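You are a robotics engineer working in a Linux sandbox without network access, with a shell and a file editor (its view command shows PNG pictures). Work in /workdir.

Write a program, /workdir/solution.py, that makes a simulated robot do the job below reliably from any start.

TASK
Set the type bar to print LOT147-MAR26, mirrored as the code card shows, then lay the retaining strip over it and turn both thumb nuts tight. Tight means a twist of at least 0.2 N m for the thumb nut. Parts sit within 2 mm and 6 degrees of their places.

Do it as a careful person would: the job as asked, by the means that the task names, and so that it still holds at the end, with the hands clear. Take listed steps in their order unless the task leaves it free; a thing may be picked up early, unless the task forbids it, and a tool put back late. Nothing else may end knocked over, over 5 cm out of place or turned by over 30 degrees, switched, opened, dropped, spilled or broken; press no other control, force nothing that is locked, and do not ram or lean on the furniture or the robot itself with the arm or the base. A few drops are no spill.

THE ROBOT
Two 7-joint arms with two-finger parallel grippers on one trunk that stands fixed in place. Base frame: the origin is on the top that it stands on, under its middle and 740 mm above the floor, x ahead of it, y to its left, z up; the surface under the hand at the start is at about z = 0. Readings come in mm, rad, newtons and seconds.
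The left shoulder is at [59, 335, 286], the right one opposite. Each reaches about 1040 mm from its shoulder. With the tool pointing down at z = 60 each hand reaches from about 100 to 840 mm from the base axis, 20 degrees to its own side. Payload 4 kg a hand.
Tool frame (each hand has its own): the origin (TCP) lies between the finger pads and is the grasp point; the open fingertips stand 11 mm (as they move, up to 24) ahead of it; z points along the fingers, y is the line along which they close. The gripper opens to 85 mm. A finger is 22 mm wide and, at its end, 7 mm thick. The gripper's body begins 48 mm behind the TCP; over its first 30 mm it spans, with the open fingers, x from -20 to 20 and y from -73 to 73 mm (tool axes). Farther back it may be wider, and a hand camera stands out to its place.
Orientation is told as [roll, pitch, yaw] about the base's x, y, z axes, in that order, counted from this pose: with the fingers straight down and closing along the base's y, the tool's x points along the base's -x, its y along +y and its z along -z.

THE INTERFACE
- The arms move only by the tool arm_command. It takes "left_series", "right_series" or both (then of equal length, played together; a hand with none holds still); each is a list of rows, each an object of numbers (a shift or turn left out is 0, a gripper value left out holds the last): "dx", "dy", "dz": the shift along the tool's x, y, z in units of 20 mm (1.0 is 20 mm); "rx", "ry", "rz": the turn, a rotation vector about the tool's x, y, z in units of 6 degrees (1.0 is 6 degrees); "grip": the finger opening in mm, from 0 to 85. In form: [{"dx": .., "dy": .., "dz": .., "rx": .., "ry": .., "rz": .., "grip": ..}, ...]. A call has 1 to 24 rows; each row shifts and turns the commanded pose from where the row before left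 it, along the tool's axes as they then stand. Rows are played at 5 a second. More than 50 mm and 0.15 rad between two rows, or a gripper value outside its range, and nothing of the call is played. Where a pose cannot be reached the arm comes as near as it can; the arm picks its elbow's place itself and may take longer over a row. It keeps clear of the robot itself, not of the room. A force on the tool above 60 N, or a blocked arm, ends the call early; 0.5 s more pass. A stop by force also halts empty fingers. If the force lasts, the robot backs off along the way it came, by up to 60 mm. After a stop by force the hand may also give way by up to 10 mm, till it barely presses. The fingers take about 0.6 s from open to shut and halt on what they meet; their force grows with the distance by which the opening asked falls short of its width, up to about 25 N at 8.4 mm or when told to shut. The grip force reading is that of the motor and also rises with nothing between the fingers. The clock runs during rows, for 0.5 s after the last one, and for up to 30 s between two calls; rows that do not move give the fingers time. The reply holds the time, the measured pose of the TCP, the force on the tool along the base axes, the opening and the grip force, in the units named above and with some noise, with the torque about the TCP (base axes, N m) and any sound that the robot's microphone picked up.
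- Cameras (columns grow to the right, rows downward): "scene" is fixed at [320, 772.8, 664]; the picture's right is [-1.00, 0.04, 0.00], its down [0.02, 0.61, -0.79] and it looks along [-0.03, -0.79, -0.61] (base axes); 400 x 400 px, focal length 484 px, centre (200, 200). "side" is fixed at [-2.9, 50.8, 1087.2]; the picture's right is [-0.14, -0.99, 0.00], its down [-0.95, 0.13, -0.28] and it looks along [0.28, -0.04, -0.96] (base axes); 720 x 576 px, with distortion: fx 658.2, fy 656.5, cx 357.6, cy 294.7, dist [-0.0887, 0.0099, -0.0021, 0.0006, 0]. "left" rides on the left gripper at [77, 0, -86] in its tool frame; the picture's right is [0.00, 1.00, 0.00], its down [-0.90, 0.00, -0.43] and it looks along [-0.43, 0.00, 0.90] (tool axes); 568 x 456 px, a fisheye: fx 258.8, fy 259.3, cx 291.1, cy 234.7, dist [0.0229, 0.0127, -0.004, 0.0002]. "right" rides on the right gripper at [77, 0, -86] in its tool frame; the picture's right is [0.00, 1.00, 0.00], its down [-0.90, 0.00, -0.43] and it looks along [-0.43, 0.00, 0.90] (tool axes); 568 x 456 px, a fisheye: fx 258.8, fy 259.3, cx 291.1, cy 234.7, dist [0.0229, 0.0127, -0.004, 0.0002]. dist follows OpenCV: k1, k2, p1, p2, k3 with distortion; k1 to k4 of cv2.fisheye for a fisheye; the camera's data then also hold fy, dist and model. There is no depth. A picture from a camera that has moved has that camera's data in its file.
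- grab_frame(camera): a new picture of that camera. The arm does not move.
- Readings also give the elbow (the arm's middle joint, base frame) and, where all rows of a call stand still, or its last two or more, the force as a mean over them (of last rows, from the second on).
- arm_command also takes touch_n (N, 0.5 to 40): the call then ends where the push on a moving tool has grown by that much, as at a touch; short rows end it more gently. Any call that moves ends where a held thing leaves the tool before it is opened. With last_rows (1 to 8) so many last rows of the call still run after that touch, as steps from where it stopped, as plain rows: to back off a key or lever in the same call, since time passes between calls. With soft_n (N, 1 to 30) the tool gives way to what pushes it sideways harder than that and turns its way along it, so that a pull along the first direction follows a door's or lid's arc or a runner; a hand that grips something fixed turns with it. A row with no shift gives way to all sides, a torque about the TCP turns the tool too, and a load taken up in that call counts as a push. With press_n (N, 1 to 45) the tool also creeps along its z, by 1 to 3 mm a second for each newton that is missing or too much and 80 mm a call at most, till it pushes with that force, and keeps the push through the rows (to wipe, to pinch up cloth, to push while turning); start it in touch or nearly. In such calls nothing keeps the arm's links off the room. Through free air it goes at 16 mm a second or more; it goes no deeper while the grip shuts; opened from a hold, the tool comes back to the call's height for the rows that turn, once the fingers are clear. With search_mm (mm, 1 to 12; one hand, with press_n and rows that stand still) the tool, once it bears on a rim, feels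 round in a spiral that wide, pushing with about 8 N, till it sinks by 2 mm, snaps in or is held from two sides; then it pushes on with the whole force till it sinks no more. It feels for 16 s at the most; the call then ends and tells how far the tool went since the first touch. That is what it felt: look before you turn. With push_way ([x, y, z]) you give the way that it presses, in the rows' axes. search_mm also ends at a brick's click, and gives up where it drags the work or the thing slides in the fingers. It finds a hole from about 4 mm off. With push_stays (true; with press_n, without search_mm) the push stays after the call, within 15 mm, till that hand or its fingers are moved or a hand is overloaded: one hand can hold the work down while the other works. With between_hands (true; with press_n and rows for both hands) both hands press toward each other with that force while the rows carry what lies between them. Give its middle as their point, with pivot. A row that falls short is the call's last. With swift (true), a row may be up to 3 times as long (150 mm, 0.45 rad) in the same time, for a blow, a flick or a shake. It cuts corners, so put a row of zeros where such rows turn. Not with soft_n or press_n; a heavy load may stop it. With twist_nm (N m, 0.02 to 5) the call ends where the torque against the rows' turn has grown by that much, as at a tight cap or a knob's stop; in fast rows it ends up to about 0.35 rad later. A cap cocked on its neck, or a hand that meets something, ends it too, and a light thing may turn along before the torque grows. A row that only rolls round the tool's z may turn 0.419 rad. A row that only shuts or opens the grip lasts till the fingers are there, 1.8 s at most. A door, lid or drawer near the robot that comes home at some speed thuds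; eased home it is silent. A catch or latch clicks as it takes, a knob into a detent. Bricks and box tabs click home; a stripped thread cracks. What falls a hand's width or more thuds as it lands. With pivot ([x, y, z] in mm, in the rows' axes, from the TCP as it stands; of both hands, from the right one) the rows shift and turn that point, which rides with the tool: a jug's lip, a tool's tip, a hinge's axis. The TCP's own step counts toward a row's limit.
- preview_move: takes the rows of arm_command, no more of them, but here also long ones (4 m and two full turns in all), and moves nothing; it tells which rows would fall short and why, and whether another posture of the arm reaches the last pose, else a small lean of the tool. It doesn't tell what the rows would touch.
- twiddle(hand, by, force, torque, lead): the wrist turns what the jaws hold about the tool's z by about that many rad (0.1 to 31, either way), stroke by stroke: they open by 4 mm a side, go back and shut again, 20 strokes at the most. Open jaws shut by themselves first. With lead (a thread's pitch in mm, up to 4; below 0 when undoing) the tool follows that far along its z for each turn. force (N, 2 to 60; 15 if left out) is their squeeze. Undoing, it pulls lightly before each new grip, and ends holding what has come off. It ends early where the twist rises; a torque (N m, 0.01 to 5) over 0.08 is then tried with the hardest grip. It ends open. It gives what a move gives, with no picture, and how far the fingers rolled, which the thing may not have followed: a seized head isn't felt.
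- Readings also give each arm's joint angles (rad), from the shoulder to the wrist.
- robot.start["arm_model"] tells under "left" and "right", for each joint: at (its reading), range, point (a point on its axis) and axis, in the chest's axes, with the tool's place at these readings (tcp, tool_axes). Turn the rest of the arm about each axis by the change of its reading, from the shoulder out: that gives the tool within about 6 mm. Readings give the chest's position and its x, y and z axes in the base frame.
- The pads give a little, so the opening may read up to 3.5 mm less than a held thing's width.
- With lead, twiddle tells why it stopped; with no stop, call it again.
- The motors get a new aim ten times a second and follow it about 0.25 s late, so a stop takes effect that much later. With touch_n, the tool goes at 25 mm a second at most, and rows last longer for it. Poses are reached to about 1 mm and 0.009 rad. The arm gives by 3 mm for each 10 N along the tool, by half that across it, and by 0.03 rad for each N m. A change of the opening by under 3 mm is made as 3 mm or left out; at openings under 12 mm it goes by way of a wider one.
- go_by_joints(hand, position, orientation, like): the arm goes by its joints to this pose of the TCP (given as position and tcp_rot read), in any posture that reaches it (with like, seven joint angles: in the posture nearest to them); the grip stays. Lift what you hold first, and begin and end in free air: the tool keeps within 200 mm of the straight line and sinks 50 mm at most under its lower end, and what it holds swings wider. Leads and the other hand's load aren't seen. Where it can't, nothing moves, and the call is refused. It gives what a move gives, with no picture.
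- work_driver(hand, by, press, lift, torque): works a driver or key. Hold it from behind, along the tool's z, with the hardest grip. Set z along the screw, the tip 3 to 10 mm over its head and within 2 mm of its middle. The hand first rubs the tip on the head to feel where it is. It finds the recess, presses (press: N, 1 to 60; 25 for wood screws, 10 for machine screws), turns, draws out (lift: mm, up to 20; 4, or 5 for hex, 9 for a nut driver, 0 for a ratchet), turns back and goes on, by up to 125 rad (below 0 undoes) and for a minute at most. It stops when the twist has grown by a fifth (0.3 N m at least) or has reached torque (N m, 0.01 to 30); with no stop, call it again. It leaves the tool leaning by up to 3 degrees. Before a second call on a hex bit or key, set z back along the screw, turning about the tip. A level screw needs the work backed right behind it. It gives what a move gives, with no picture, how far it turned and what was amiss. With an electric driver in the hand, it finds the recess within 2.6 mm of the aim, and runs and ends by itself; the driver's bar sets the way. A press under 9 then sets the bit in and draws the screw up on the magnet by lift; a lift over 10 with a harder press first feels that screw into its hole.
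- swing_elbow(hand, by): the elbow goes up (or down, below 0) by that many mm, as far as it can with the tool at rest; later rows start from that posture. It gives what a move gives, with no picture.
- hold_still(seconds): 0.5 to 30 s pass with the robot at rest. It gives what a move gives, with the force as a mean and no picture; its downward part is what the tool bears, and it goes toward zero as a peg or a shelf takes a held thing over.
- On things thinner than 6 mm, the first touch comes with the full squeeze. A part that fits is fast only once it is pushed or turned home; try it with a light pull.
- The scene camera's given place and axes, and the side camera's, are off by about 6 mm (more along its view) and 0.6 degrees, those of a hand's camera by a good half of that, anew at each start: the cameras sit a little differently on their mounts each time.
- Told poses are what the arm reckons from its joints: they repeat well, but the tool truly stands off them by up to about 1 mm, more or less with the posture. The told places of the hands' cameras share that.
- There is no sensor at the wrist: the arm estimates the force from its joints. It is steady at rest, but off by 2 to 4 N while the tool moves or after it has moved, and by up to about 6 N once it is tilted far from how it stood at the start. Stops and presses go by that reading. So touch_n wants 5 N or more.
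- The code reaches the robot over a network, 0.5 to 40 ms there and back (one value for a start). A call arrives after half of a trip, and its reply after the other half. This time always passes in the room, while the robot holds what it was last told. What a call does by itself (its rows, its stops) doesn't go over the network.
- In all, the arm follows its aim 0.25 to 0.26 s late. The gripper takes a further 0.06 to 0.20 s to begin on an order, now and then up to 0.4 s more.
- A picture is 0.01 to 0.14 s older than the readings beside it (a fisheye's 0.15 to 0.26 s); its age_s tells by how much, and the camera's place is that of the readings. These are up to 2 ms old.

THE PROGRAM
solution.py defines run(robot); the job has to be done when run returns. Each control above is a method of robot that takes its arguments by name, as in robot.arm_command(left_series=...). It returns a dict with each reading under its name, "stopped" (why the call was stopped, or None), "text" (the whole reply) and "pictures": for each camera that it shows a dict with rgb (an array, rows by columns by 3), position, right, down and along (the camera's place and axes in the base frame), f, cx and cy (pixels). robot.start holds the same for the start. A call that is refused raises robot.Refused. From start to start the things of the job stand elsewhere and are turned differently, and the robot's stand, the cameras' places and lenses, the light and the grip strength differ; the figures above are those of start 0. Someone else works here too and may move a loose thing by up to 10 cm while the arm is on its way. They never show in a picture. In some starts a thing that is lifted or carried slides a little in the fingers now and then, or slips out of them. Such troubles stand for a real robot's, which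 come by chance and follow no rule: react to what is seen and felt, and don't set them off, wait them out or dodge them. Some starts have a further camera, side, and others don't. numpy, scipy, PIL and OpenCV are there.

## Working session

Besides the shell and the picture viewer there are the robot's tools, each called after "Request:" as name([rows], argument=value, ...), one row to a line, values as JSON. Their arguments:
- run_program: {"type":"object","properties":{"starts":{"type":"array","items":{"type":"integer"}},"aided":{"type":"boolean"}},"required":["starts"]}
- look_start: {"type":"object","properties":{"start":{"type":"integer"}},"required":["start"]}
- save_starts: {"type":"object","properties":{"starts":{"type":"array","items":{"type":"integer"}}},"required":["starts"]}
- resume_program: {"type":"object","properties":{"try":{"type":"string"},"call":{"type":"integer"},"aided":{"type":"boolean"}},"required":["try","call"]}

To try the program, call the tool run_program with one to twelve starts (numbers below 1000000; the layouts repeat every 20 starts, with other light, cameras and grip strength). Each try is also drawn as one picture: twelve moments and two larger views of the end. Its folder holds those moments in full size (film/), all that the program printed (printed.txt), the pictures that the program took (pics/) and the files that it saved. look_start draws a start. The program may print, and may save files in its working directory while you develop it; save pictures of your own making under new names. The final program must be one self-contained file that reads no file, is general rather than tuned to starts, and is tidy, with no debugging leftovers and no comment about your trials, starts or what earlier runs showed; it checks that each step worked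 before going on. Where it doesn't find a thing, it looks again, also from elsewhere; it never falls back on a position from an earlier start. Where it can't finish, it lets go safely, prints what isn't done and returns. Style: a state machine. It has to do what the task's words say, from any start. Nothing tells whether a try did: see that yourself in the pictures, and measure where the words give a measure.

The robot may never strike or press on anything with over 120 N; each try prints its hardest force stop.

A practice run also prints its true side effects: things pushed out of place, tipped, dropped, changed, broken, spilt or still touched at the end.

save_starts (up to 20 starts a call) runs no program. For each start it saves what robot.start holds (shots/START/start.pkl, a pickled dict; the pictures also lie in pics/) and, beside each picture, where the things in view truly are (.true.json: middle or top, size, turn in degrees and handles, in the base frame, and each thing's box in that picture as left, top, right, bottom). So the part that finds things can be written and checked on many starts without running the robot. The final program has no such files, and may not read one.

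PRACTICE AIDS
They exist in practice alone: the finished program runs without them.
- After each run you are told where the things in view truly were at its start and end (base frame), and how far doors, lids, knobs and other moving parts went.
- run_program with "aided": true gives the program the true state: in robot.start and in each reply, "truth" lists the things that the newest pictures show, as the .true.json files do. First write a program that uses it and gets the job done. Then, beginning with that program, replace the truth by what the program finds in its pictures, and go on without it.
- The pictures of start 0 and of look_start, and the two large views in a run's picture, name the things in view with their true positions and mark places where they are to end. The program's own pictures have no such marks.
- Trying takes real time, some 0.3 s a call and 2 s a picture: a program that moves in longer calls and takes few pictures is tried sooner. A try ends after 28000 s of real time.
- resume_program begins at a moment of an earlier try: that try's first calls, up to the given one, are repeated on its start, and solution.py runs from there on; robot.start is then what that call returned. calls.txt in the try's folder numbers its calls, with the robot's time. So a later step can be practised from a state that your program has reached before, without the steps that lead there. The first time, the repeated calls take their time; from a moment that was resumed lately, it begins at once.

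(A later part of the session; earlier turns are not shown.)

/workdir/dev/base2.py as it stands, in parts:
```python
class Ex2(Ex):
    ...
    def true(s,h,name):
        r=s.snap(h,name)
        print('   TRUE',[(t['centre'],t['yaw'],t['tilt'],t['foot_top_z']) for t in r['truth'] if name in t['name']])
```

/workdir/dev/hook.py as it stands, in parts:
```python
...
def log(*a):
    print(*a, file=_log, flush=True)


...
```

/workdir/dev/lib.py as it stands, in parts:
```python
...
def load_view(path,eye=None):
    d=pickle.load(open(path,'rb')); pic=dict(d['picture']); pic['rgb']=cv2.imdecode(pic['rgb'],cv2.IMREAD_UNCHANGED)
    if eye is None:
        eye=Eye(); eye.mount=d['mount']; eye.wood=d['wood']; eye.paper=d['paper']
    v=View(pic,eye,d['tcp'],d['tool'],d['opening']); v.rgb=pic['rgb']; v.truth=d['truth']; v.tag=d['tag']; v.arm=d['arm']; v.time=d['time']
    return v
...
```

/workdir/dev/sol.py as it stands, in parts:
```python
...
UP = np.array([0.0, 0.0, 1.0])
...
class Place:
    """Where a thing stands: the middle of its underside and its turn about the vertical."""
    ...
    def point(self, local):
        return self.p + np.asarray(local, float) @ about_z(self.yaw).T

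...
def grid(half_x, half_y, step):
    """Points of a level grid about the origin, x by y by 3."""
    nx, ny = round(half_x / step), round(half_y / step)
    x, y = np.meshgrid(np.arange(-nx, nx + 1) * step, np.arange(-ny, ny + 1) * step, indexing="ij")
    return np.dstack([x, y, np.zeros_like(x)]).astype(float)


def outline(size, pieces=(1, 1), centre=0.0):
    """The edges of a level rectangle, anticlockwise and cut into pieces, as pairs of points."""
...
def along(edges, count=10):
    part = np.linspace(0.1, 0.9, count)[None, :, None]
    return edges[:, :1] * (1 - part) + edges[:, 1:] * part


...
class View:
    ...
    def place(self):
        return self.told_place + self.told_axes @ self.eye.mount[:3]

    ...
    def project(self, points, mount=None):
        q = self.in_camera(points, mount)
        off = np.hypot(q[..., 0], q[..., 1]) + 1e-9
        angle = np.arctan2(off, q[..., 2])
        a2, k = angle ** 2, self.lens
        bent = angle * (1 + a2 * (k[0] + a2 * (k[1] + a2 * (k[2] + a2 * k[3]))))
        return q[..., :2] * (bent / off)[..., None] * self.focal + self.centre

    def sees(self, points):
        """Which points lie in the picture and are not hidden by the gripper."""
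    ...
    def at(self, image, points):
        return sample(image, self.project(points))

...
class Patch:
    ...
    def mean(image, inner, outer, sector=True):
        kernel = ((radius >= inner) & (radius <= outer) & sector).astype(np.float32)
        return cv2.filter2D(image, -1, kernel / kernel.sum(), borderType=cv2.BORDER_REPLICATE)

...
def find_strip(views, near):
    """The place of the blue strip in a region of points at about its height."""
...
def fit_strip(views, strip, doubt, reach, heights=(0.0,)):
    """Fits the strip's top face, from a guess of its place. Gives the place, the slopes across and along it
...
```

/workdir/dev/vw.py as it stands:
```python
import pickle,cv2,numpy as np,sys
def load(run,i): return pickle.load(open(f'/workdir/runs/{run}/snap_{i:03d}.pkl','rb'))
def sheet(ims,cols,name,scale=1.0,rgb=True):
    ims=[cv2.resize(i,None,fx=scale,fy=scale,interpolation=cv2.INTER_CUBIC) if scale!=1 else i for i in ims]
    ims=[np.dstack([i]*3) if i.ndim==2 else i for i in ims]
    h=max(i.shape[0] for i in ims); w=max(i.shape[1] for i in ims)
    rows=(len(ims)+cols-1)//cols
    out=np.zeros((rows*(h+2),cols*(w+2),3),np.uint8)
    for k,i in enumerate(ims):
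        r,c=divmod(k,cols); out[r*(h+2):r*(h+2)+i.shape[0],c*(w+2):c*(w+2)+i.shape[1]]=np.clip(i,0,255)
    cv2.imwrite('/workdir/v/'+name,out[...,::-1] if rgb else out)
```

View /workdir/v/s106.png

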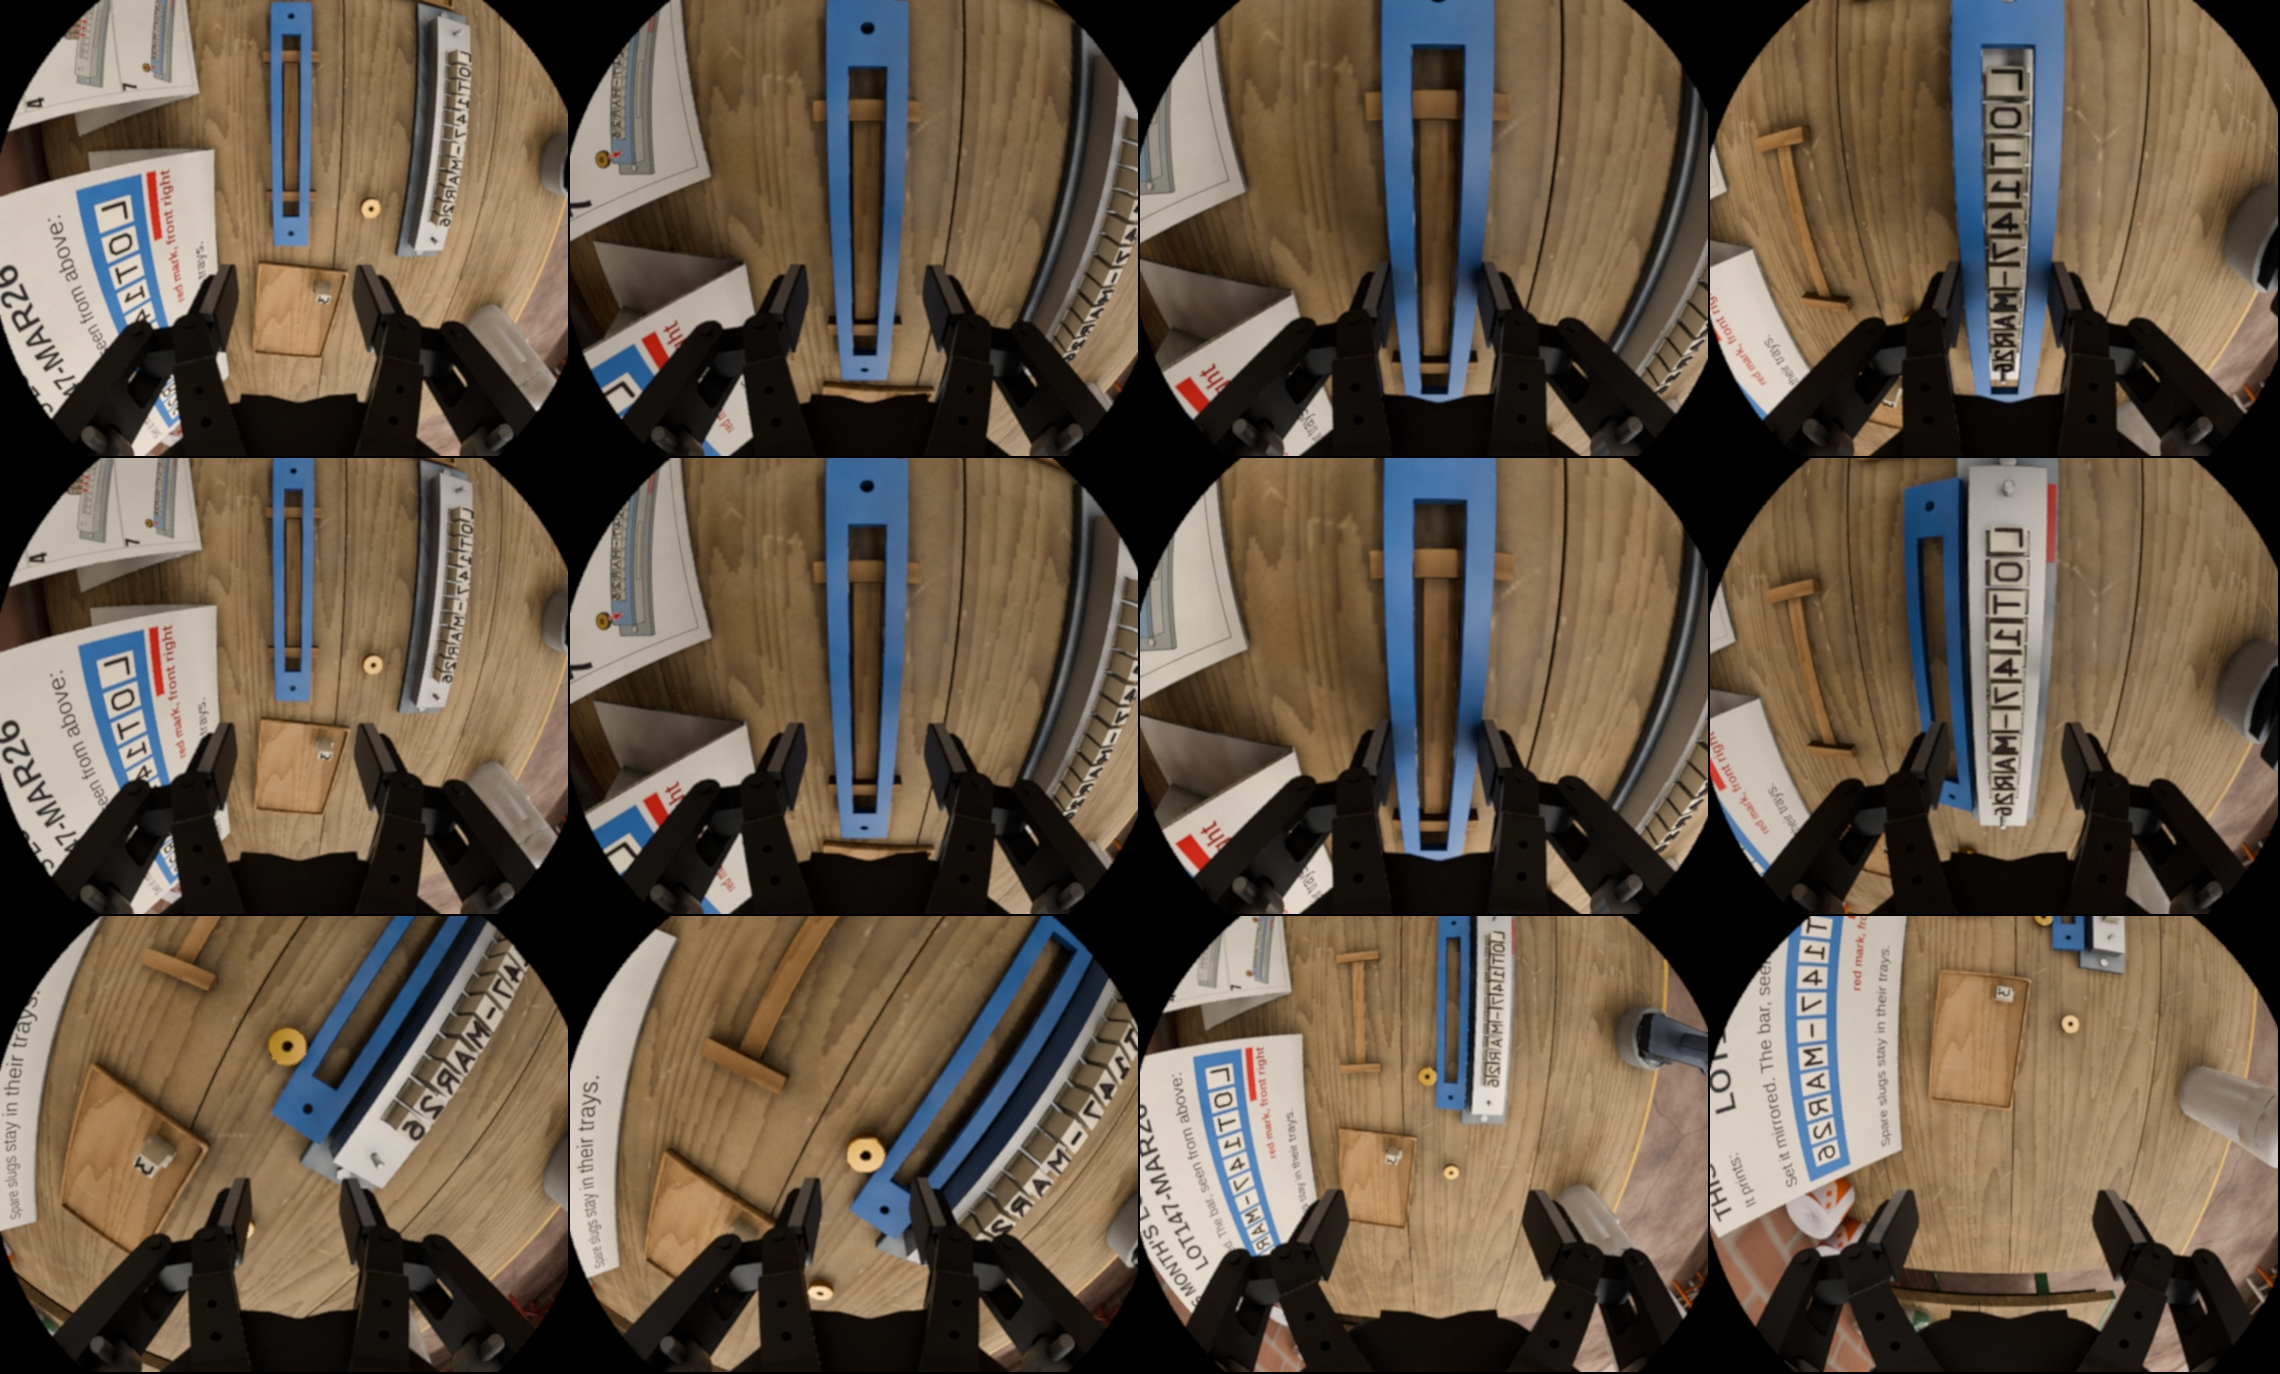

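```bash
cd /workdir; grep -n "left thumb nut" -A3 runs/022_start102/log.txt | cut -c1-200 | sed -n 1,45p; cd dev; cat > t41.py <<'E'
from lib import *
ims=[]
import glob
P=np.array([158,-260,13.])
for f in sorted(glob.glob('/workdir/runs/022_start102/view_*.pkl'))[102:150]:
    v=load_view(f)
    if v.sees(P[None])[0]:
        c=v.project(P).astype(int); im=np.pad(v.rgb,((50,50),(50,50),(0,0)))[c[1]:c[1]+100,c[0]:c[0]+100].copy()
        im=cv2.resize(im,None,fx=2.5,fy=2.5,interpolation=cv2.INTER_CUBIC); cv2.putText(im,f[-7:-4]+v.tag[:6],(2,14),0,0.5,(255,255,255),1); ims.append(im)
sheet(ims[:18],6,'s102.png')
E
python t41.py
```

```text
178:398 v99 t739 c1 l find_part:left thumb nut [184.4, -247.3, 0.0]@-89.8 true []
179-      in hand exp [184.2, -247.4, 0.1]@-90.1 moved [-1.19, 0.47, -0.0] 0.0 true []
180-      call 407 arm_command l [184.3, -247.4, 74.6] F [0.1, -1.3, -1.1] w 0.0 stopped in row 4 (left hand): the held thing left the tool; the commanded pose is now the measured one  
181-   !! Trouble('the left hand was stopped: stopped in row 4 (left hand): the held thing left the tool; the commanded pose is now the measured one')
182:402 v101 t747 c1 l pick_up:left thumb nut [184.4, -247.3, 26.6]@120.2 final True w 0.0
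183:407 v102 t750 c0 l recover:left thumb nut 
184-      sits False target [264.7, 73.3, 48.0]@-85.1 seen None
185-      sits False target [264.7, 73.3, 48.0]@-85.1 seen None
186:410 v102 t754 c0 l check_seat:left thumb nut [184.4, -247.3, 0.0]@-89.8 true []
187:414 v104 t769 c7 r survey:left thumb nut bar [265.0, -49.7, 0.0]@-89.8 strip [264.5, -50.2, 34.0]@-90.1 nuts ['[264.4, -173.7, 48.0]@-55.1', '[170.5, -252.0, 0.0]@-89.8'] specks 3
188:423 v108 t769 c0 r calibrate:left thumb nut [('left', [1.65, 0.03, -3.1, 0.21, -0.04, -0.13], '[264.53, -50.18, 0.0]@-90.08'), ('right', [1.77, 0.2, -6.05, 0.2, 0.71, -0.11], '[265.01, -49.7, 0.0]
189:   !! Trouble('the left thumb nut is no longer where it was')
190:423 v108 t787 c0 l find_part:left thumb nut [170.5, -252.0, 0.0]@-89.8 true []
191:427 v109 t790 c0 l recover:left thumb nut 
192:429 v109 t806 c7 r survey:left thumb nut bar [265.0, -49.7, 0.0]@-89.8 strip [264.5, -50.2, 34.0]@-90.1 nuts ['[264.4, -173.7, 48.0]@-55.1', '[170.5, -252.0, 0.0]@-89.8'] specks 3
193:438 v113 t806 c0 r calibrate:left thumb nut [('left', [1.65, 0.03, -3.1, 0.21, -0.04, -0.13], '[264.53, -50.18, 0.0]@-90.08'), ('right', [1.77, 0.2, -6.05, 0.2, 0.71, -0.11], '[265.01, -49.7, 0.0]
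194-      unevenness 0.070
195-      unevenness 0.069
196:438 v113 t824 c1 l find_part:left thumb nut [169.6, -256.7, 4.0]@-89.8 true []
197-   !! Trouble('the fingers did not close on the fallen thumb nut')
198-444 v115 t829 c0 l pick_up:fallen thumb nut 
199-447 v115 t832 c0 l recover:fallen thumb nut 
--
202:   !! Trouble('the left thumb nut is no longer where it was')
203:458 v119 t867 c0 l find_part:left thumb nut [170.5, -267.0, 0.0]@-89.8 true []
204:462 v120 t869 c0 l recover:left thumb nut 
205:464 v120 t886 c7 r survey:left thumb nut bar [265.0, -49.7, 0.0]@-89.8 strip [264.5, -50.2, 34.0]@-90.1 nuts ['[264.4, -173.7, 48.0]@-55.1', '[172.0, -264.0, 0.0]@-89.8'] specks 3
206:473 v124 t886 c0 r calibrate:left thumb nut [('left', [1.65, 0.03, -3.1, 0.21, -0.04, -0.13], '[264.53, -50.18, 0.0]@-90.08'), ('right', [1.77, 0.2, -6.05, 0.2, 0.71, -0.11], '[265.01, -49.7, 0.0]
207:   !! Trouble('the left thumb nut is no longer where it was')
208:473 v124 t904 c0 l find_part:left thumb nut [172.0, -264.0, 0.0]@-89.8 true []
209:477 v125 t907 c0 l recover:left thumb nut 
210:479 v125 t924 c8 r survey:left thumb nut bar [265.0, -49.7, 0.0]@-89.8 strip [264.5, -50.2, 34.0]@-90.1 nuts ['[264.4, -173.7, 48.0]@-55.1', '[172.0, -265.5, 0.0]@-89.8'] specks 3
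211:488 v129 t924 c0 r calibrate:left thumb nut [('left', [1.65, 0.03, -3.1, 0.21, -0.04, -0.13], '[264.53, -50.18, 0.0]@-90.08'), ('right', [1.77, 0.2, -6.05, 0.2, 0.71, -0.11], '[265.01, -49.7, 0.0]
212:   !! Trouble('the left thumb nut is no longer where it was')
213:488 v129 t943 c0 l find_part:left thumb nut [172.0, -265.5, 0.0]@-89.8 true []
214:492 v130 t945 c0 l recover:left thumb nut 
215:494 v130 t963 c7 r survey:left thumb nut bar [265.0, -49.7, 0.0]@-89.8 strip [264.5, -50.2, 34.0]@-90.1 nuts ['[264.4, -173.7, 48.0]@-55.1', '[170.5, -265.5, 0.0]@-89.8'] specks 3
216:503 v134 t963 c0 r calibrate:left thumb nut [('left', [1.65, 0.03, -3.1, 0.21, -0.04, -0.13], '[264.53, -50.18, 0.0]@-90.08'), ('right', [1.77, 0.2, -6.05, 0.2, 0.71, -0.11], '[265.01, -49.7, 0.0]
217:   !! Trouble('the left thumb nut is no longer where it was')
218:503 v134 t981 c0 l find_part:left thumb nut [170.5, -265.5, 0.0]@-89.8 true []
219:507 v135 t983 c0 l recover:left thumb nut 
220:509 v135 t1000 c9 r survey:left thumb nut bar [265.0, -49.7, 0.0]@-89.8 strip [264.5, -50.2, 34.0]@-90.1 nuts ['[264.4, -173.7, 48.0]@-55.1', '[172.0, -264.0, 0.0]@-89.8'] specks 3
221:518 v139 t1000 c0 r calibrate:left thumb nut [('left', [1.65, 0.03, -3.1, 0.21, -0.04, -0.13], '[264.53, -50.18, 0.0]@-90.08'), ('right', [1.77, 0.2, -6.05, 0.2, 0.71, -0.11], '[265.01, -49.7, 0.0
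222:   !! Trouble('the left thumb nut is no longer where it was')
223:518 v139 t1020 c0 l find_part:left thumb nut [172.0, -264.0, 0.0]@-89.8 true []
```

View /workdir/v/s102.png

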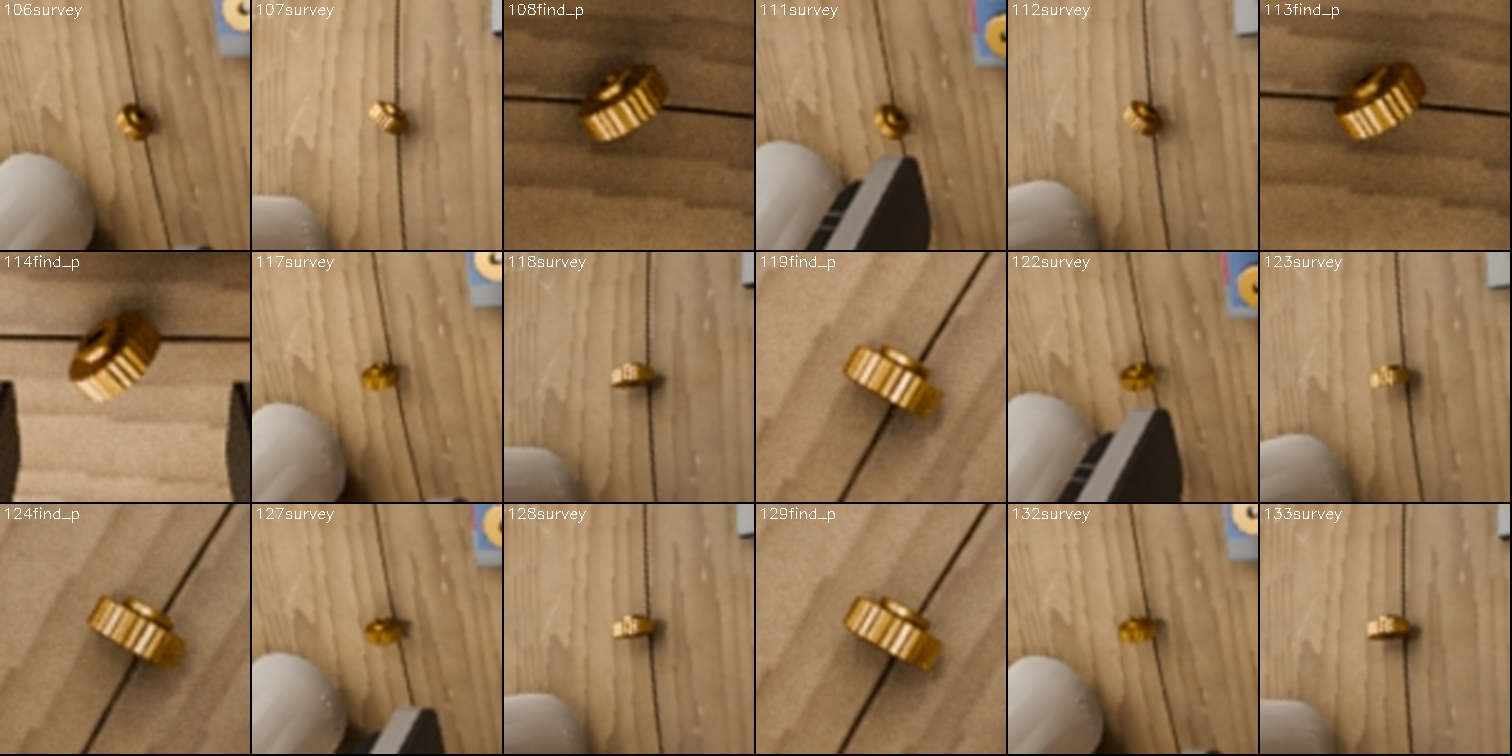

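```bash
cd /workdir/dev; cat > t42.py <<'E'
from lib import *
import glob,re
def maps(v,mid,half=40):
    pts=grid(half,half,1.0)+mid
    c=v.at(v.colour,pts); rgb=v.at(v.rgb.astype(np.float32),pts)
    y=c[...,1]-c[...,2]; r=c[...,0]-c[...,1]
    y0,r0=np.median(y),np.median(r)
    a=(y-y0)/y0
    b=((y-y0)-(r-r0)*y0/r0)/y0
    g=lambda m:np.dstack([np.clip(128+m*128,0,255)]*3)
    im=np.concatenate([rgb,g(a),g(b)],1); im=cv2.resize(im,None,fx=1.5,fy=1.5); cv2.putText(im,f'{y0:.2f} {r0:.2f}',(2,12),0,0.4,(255,255,255),1)
    return im
ims=[]
for i,p in ((106,(166,-255)),(107,(166,-255)),(108,(166,-255)),(114,(166,-255)),(119,(166,-263)),(123,(166,-263))):
    ims.append(maps(load_view(f'/workdir/runs/022_start102/view_{i}.pkl'),np.r_[p,13.]))
for run in sorted(glob.glob('/workdir/runs/02[12]_*')):
    L=[l for l in open(run+'/log.txt') if 'find_part:right thumb' in l and '[' in l]
    if not L: continue
    m=re.match(r'\d+ v(\d+).*nut \[(.*?)\]',L[0]); i=int(m[1]); p=np.array(eval(m[2]))
    for k in (0,1):
        ims.append(maps(load_view(f'{run}/view_{i+k:03d}.pkl'),p+[0,0,8]))
sheet(ims,4,'brass.png')
E
python t42.py
```

```text
(no output)
```

View /workdir/v/brass.png

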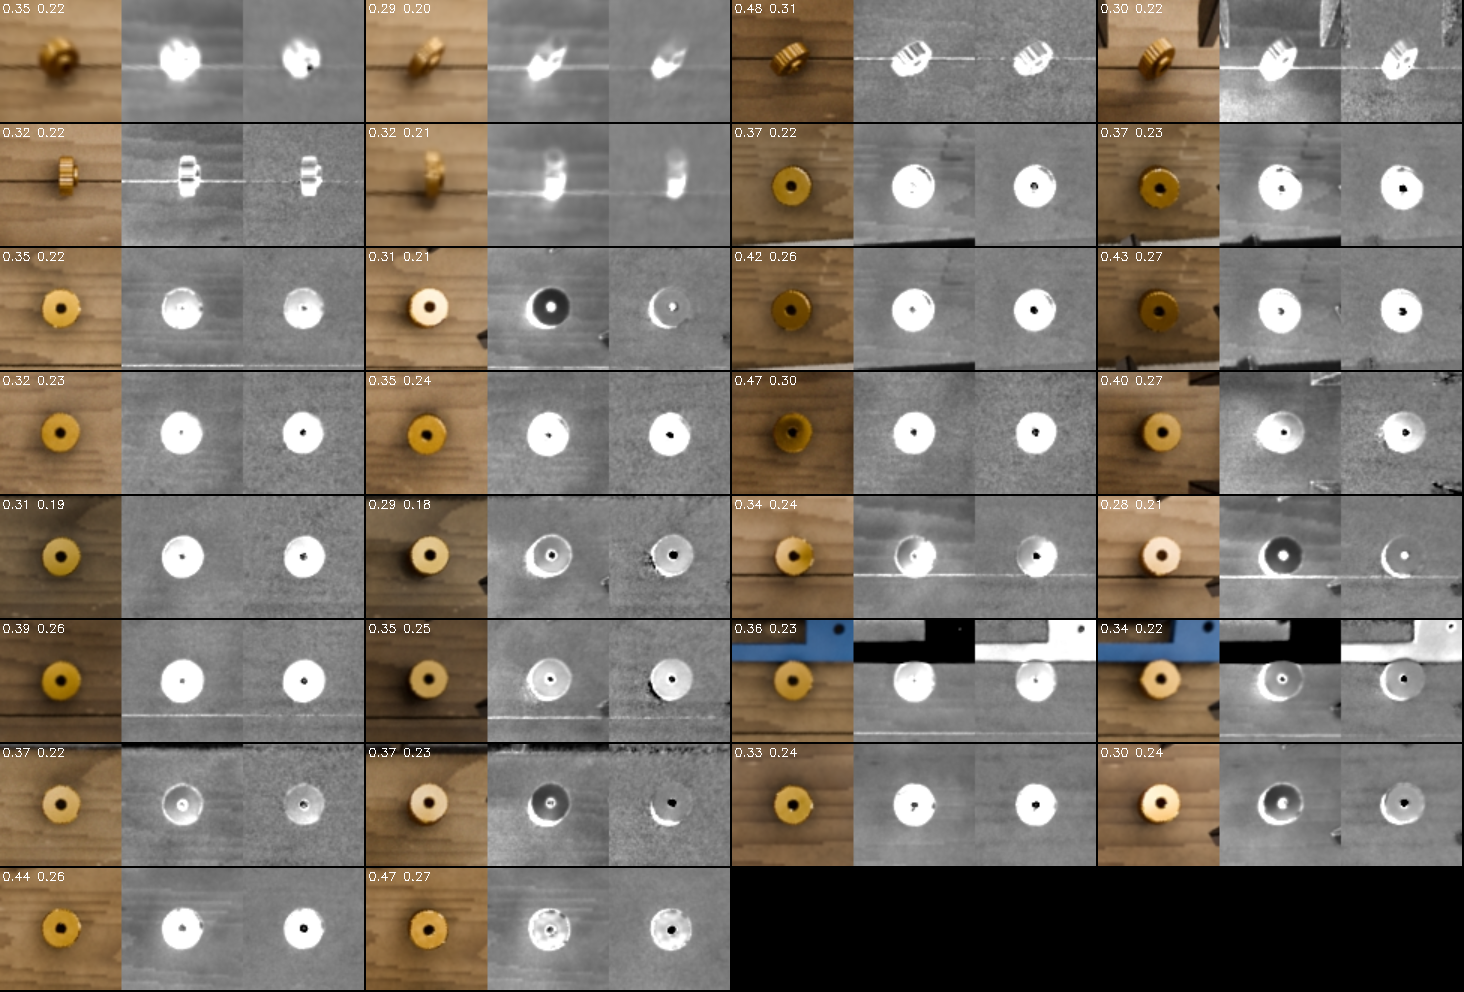

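```bash
cd /workdir; grep -H -B3 -A2 "call.*left the tool" runs/*/log.txt | grep -v "sits\|in hand" | cut -c1-170 | sed 's/runs.//; s/.log.txt//' | head -70; grep -H "shifted" runs/02*/log.txt | cut -c1-120; python - <<'E'
import json,glob
for f in glob.glob('/workdir/shots/0/pics/*scene*.true.json'):
    for t in json.load(open(f))['things']: print(t['name'],t['centre'],t.get('size'))
E
```

```text
015_start44-69 v26 t136 c1 l find_part:slug T [358.7, 199.0, 4.0]@75.7 true [([358.0, 199.0, 21.0], 77.0, 0)]
015_start44-74 v28 t142 c0 l pick_up:slug T [358.0, 196.1, 43.9]@255.7 final True w 18.0
015_start44:      call 80 arm_command l [286.3, -39.2, 120.3] F [-0.7, 1.0, -0.1] w 0.0 stopped in row 19 (left hand): the held thing left the tool; the comm
015_start44-   !! Trouble('the left hand was stopped: stopped in row 19 (left hand): the held thing left the tool; the commanded pose is now the measured one
015_start44-79 v29 t146 c0 l carry:slug T 
--
015_start46-300 v93 t486 c1 l find_part:right thumb nut [346.2, 94.3, 0.0]@-90.1 true [([310.0, 248.0, 6.0], -137.0, 0), ([346.0, 94.0, 6.0], -152.0, 0)]
015_start46-304 v95 t492 c0 l pick_up:right thumb nut [346.2, 94.3, 26.6]@119.9 final True w 26.1
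015_start46:      call 310 arm_command l [290.9, -57.1, 91.3] F [-1.4, 0.9, -0.6] w 0.0 stopped in row 7 (left hand): the held thing left the tool; the comma
015_start46-   !! Trouble('the left hand was stopped: stopped in row 7 (left hand): the held thing left the tool; the commanded pose is now the measured one'
015_start46-309 v96 t494 c0 l carry:right thumb nut 
--
015_start46-348 v107 t556 c0 r carry:right thumb nut 
015_start46-      call 352 arm_command r [264.9, -123.3, 74.9] F [-2.1, 1.4, 2.2] w 26.1 stopped in row 5 (right hand): TOUCH  
015_start46-350 v108 t560 c0 r put_in:right thumb nut 
015_start46:      call 354 arm_command r [265.9, -124.3, 78.2] F [-1.8, 1.2, 2.0] w 0.0 stopped in row 4 (right hand): the held thing left the tool; the comm
015_start46-   !! Trouble('the right hand was stopped: stopped in row 4 (right hand): the held thing left the tool; the commanded pose is now the measured on
015_start46-352 v108 t564 c0 r run_down:right thumb nut 
--
015_start53-281 v84 t441 c1 l find_part:retaining strip [445.8, -45.3, 9.1]@-90.2 true [([445.0, -50.0, 16.0], -90.0, 0)]
015_start53-285 v86 t447 c0 l pick_up:retaining strip [445.8, -45.3, 33.7]@89.8 final True w 42.2
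015_start53:      call 291 arm_command l [292.8, -45.4, 91.6] F [2.2, -0.3, -1.0] w 0.0 stopped in row 7 (left hand): the held thing left the tool; the comma
015_start53-   !! Trouble('the left hand was stopped: stopped in row 7 (left hand): the held thing left the tool; the commanded pose is now the measured one'
015_start53-290 v87 t449 c0 l carry:retaining strip 
--
021_start64-132 v47 t263 c0 r turn_over:fallen slug (0.0,) [365.1, -110.0, 0.0]@-90.0 [365.1, -128.6, 72.2]@270.0t56 q [-0.017, 0.871, 0.22, 2.316, 1.7, -1.1
021_start64-      swing {'hand': 'right', 'by': 102.58897639093686} [152.1, -47.9, 585.0] [365.6, -100.2, 89.7] time: 269.8|left_position: [389.1, 519.7, 330
021_start64-      call 151 swing_elbow r [365.6, -100.2, 89.7] F [-0.6, -3.5, -1.5] w 0.0  {'right hand out of reach, approached as far as the arm can': 'row
021_start64:      call 152 arm_command r [365.3, -99.4, 89.7] F [-0.1, -3.0, -2.3] w 0.0 stopped in row 1 (right hand): the held thing left the tool; the com
021_start64-   !! Trouble('the right hand was stopped: stopped in row 1 (right hand): the held thing left the tool; the commanded pose is now the measured on
021_start64-146 v47 t270 c0 r set_down:fallen slug (0.0,) [365.1, -110.0, 0.0]@-90.0 [365.3, -99.4, 89.7]@-90.1t-27 q [1.29, 0.796, 0.653, 1.728, 3.032, -1.0
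--
022_start102-      unevenness 0.013
022_start102-398 v99 t739 c1 l find_part:left thumb nut [184.4, -247.3, 0.0]@-89.8 true []
022_start102:      call 407 arm_command l [184.3, -247.4, 74.6] F [0.1, -1.3, -1.1] w 0.0 stopped in row 4 (left hand): the held thing left the tool; the com
022_start102-   !! Trouble('the left hand was stopped: stopped in row 4 (left hand): the held thing left the tool; the commanded pose is now the measured one
022_start102-402 v101 t747 c1 l pick_up:left thumb nut [184.4, -247.3, 26.6]@120.2 final True w 0.0
--
022_start106-      strip [446.5, 0.4, 12.4]@-89.9 [0.1 0.1] 0.95
022_start106-273 v82 t452 c0 l pick_up:retaining strip [446.0, -0.7, 36.6]@90.0 final True w 41.9
022_start106:      call 279 arm_command l [265.6, -0.2, 90.1] F [2.7, 1.6, -1.2] w 0.0 stopped in row 9 (left hand): the held thing left the tool; the comman
022_start106-   !! Trouble('the left hand was stopped: stopped in row 9 (left hand): the held thing left the tool; the commanded pose is now the measured one
022_start106-278 v83 t454 c0 l carry:retaining strip 
runs/020_start62/log.txt:   !! Trouble('the slug L has shifted in the fingers')
runs/021_start60/log.txt:   !! Trouble('the retaining strip has shifted in the fingers')
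runs/022_start101/log.txt:   !! Trouble('the retaining strip has shifted in the fingers')
runs/022_start101/log.txt:   !! Trouble('the retaining strip has shifted in the fingers')
runs/022_start102/log.txt:   !! Trouble('the slug T has shifted in the fingers')
runs/022_start102/log.txt:   !! Trouble('the slug T has shifted in the fingers')
runs/022_start102/log.txt:   !! Trouble('the slug R has shifted in the fingers')
runs/022_start104/log.txt:   !! Trouble('the slug 1 has shifted in the fingers')
runs/022_start105/log.txt:   !! Trouble('the slug - has shifted in the fingers')
runs/022_start106/log.txt:   !! Trouble('the retaining strip has shifted in the fingers')
runs/022_start108/log.txt:   !! Trouble('the retaining strip has shifted in the fingers')
runs/022_start109/log.txt:   !! Trouble('the slug T has shifted in the fingers')
letter l slug [297.0, -284.0, 21.0] [14.0, 24.0, 34.0]
letter o slug [239.0, -285.0, 21.0] [14.0, 24.0, 34.0]
letter t slug [299.0, 251.0, 21.0] [14.0, 24.0, 34.0]
figure one slug [351.0, 200.0, 21.0] [14.0, 24.0, 34.0]
figure four slug [240.0, -373.0, 21.0] [14.0, 24.0, 34.0]
figure seven slug [305.0, 295.0, 21.0] [14.0, 24.0, 34.0]
dash slug [368.0, 331.0, 21.0] [14.0, 24.0, 34.0]
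letter m slug [356.0, 244.0, 21.0] [14.0, 24.0, 34.0]
letter a slug [310.0, 339.0, 21.0] [14.0, 24.0, 34.0]
letter r slug [296.0, -240.0, 21.0] [14.0, 24.0, 34.0]
figure two slug [238.0, -241.0, 21.0] [14.0, 24.0, 34.0]
figure six slug [362.0, 288.0, 21.0] [14.0, 24.0, 34.0]
retaining strip [395.0, 0.0, 16.0] [282.0, 42.0, 8.0]
thumb nut [304.0, 24.0, 6.0] [26.0, 26.0, 12.0]
thumb nut [473.0, -123.0, 6.0] [26.0, 26.0, 12.0]
code card [605.0, 205.0, 133.0] [420.0, 193.0, 265.0]
```

```bash
cd /workdir; cat dev/exd.py; cat dev/t39.py; cd dev; cat > t43.py <<'E'
from lib import *
import glob,re
# strip: seat views and off-seat views
def cover(v,place):
    pts=place.point(np.concatenate([along(outline((240,30.5),(8,1))).reshape(-1,3)])+8*UP)
    s=v.sees(pts); return np.mean(v.at(v.tone,pts)[s]>1.7), s.mean()
for run in sorted(glob.glob('/workdir/runs/02[012]_*')):
    for l in open(run+'/log.txt'):
        m=re.match(r'\d+ v(\d+).*check_seat:retaining strip \[(.*?)\]@(\S+)',l)
        if m:
            v=load_view(f'{run}/view_{int(m[1]):03d}.pkl'); pl=Place(np.array(eval(m[2])),float(m[3]))
            f,sl,sh=fit_strip([v],pl,(3,3,4,2,3,3),8)
            print(run[-12:],m[1],np.round(cover(v,pl),2),np.round(f.p-pl.p,1),np.round(sl,1),round(sh,2))
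V=[load_view(f'/workdir/runs/022_start106/view_{i:03d}.pkl') for i in range(83,98)]
for v in V:
    pl=find_strip([v],grid(240,300,2.5)+[315,0,20])
    if pl is not None:
        for d in (3,10):
            f,sl,sh=fit_strip([v],pl,(6,6,8,2,d,d),20,np.arange(0.,61,6))
            print(v.tag,d,np.round(pl.p),np.round(f.p,1),round(f.yaw,1),np.round(sl,1),round(sh,2))
E
python t43.py
```

```text
_begin, _carry = Job.begin, Job.carry
_rng = np.random.default_rng(int(abs(__import__("time").time() * 1000)) % 100000)
_dropped = {}


def _b(self):
    self.scene.steps = self.scene.steps[:3] + self.scene.steps[-3:-1]
    return _begin(self)


def _c(self):
    part, arm = self.part, self.arm
    if isinstance(part, Strip) or _dropped.get(part.name, 0) >= (2 if isinstance(part, Nut) else 1):
        return _carry(self)
    _dropped[part.name] = _dropped.get(part.name, 0) + 1
    goal = self.held.pose_for(self.plan.target).raised(HOVER - self.plan.target.p[2])
    route = self.planner.route(arm, goal, self.held.width)
    start = arm.pose
    far = _rng.uniform(60, 130)
    k = next((i for i, p in enumerate(route) if apart(p.p, start.p) > far), len(route) // 2)
    log("   DROP at", _f(route[k]))
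    if k > 1:
        arm.move(route[:k - 1])
    arm.move(route[max(0, k - 1):k + 4], 45.0)
    raise Trouble("dropped on purpose")


Job.begin, Job.carry = _b, _c
from lib import *
import time
mk=lambda:Scene([types.SimpleNamespace(shoulder=np.array([59,s*335,286.])) for s in (1,-1)])
def scene_for(run,first):
    V=[load_view(f'/workdir/runs/{run}/view_{i:03d}.pkl') for i in range(2,6)]
    sc=mk(); sc.survey(V)
    if first!=2: sc.survey([load_view(f'/workdir/runs/{run}/view_{i:03d}.pkl') for i in range(first,first+4)])
    return sc
for run,first,ss in [('021_start63',21,(25,26)),('021_start66',21,(25,26)),('021_start66',68,(72,73)),('021_start64',37,(41,42)),('020_start63',21,(25,26))]+[(r,2,(14,15)) for r in ('015_start54','021_start64','021_start66')]:
    sc=scene_for(run,first)
    for k in ss:
        v=load_view(f'/workdir/runs/{run}/view_{k:03d}.pkl')
        if not v.tag.startswith('search'): print('  tag',v.tag); continue
        specks=sc.specks
        groups = [[other for other in specks if apart(other, speck) < 110] for speck in specks]
        centre = np.mean(max(groups, key=len), axis=0) * [1, 1, 0] + (TRAY_FLOOR + GLYPH_Z) * UP
        sc.lumps.append(specks.pop(np.argmin([apart(speck, centre) for speck in specks])))
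        sc.read_slugs(v,centre); sc.find_lumps(v,centre)
    print(run,first,''.join(s for s,p in sc.slugs.items() if p.place is not None),'specks',[np.round(x[:2]).tolist() for x in sc.specks],'lumps',[np.round(x[:2]).tolist() for x in sc.lumps],[(t['centre']) for t in v.truth if 'slug' in t['name'] and t.get('tilt',0)>20])
for run,first,ss,ex in [('021_start64',37,(41,42),44),('021_start66',38,(42,43),45),('021_start66',80,(84,85),87),('021_start66',90,(94,95),97)]:
    sc=scene_for(run,first); V=[load_view(f'/workdir/runs/{run}/view_{k:03d}.pkl') for k in range(ex,ex+3)]
    t=[t for v in V for t in v.truth if 'slug' in t['name'] and t.get('tilt',0)>20][0]; c=np.array(t['centre'])
    for v in V: sc.read_slugs(v,c*[1,1,0]+37.2*UP)
    f=Fallen.slug_in(V,c+[8,-7,0],sc); shapes=[p.solids for p in SLUG_POSTURES]
    print(run,t['centre'],t['yaw'],t['tilt'],'->',f and ([round(x) for x in f.posture.leans],np.round(f.place.p,1),f.place.yaw),f and [round(float(fit_silhouette(V,sc.pale_solids(),shapes[k:k+1],f.place.p,range(0,360,5),6)[0]),2) for k in range(4)])
/020_start60 103 [1. 1.] [ 0.2 -0.5  0.1] [-0.4  0.5] 0.96
/020_start61 91 [0.99 1.  ] [0.5 0.4 0.1] [ 0.8 -0.2] 0.8
/021_start60 82 [0.99 1.  ] [ 0.1 -1.6  0.3] [0.3 0.1] 0.96
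/021_start66 133 [1.   0.91] [ 0.  -1.3  0.5] [0.2 0.4] 0.91
022_start100 82 [1.   0.94] [ 0.  -0.6  0.1] [-2.4 -0.9] 0.69
022_start101 94 [1. 1.] [ 0.  -0.9 -0.4] [-0.3 -0.4] 0.7
022_start102 93 [1. 1.] [ 0.8 -0.7 -0.7] [-0.2 -0.2] 0.6
022_start103 82 [1. 1.] [ 0.8 -1.3 -0.8] [0.2 0.3] 0.64
022_start104 84 [1.  0.9] [ 0.  -1.1 -1.1] [-0.1 -0.1] 0.76
022_start105 90 [1. 1.] [ 0.4 -0.5 -1. ] [-0.8  0. ] 0.75
022_start106 83 [0. 1.] [ 0.3  1.5 -1.3] [-0.1 -1.2] 0.6
022_start107 82 [1. 1.] [ 0.5 -0.7 -1.6] [0.9 0.3] 0.58
022_start108 84 [1.   0.93] [ 0.2 -1.1 -0.4] [ 0.6 -0.2] 0.75
022_start109 84 [1.   0.94] [ 0.3 -0.  -1.4] [-0.8 -0. ] 0.65
check_seat:retaining strip 3 [311.  -1.   0.] [313.7   0.5   6.1] -90.1 [-15.7  -0.3] 0.98
check_seat:retaining strip 10 [311.  -1.   0.] [313.6   0.6   6.2] -90.1 [-16.   -0.4] 0.98
survey:right thumb nut 3 [313.   9.   0.] [ 3.151e+02 -2.000e-01  3.500e+00] -90.2 [-3.7  1.3] 0.88
survey:right thumb nut 10 [313.   9.   0.] [314.5  -0.4   3.9] -90.2 [-8.9  1.8] 0.96
survey:right thumb nut 3 [312.  -8.   0.] [315.8   0.5   4.8] -90.1 [-0.5 -0.2] 0.92
survey:right thumb nut 10 [312.  -8.   0.] [314.1   0.8   6.1] -90.1 [-14.6  -1.3] 1.0
find_part:right thumb nut 3 [310.  11.   0.] [ 3.144e+02 -1.000e-01  5.200e+00] -90.0 [-9.7 -0.2] 0.97
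find_part:right thumb nut 10 [310.  11.   0.] [ 3.138e+02 -1.000e-01  5.500e+00] -90.0 [-15.5  -0.2] 1.0
find_part:right thumb nut 3 [310.  19.   0.] [315.   -0.5   7.9] -90.0 [-8.3 -0.3] 0.82
find_part:right thumb nut 10 [310.  19.   0.] [314.2  -0.4   7.3] -90.1 [-15.1  -0.2] 1.0
```

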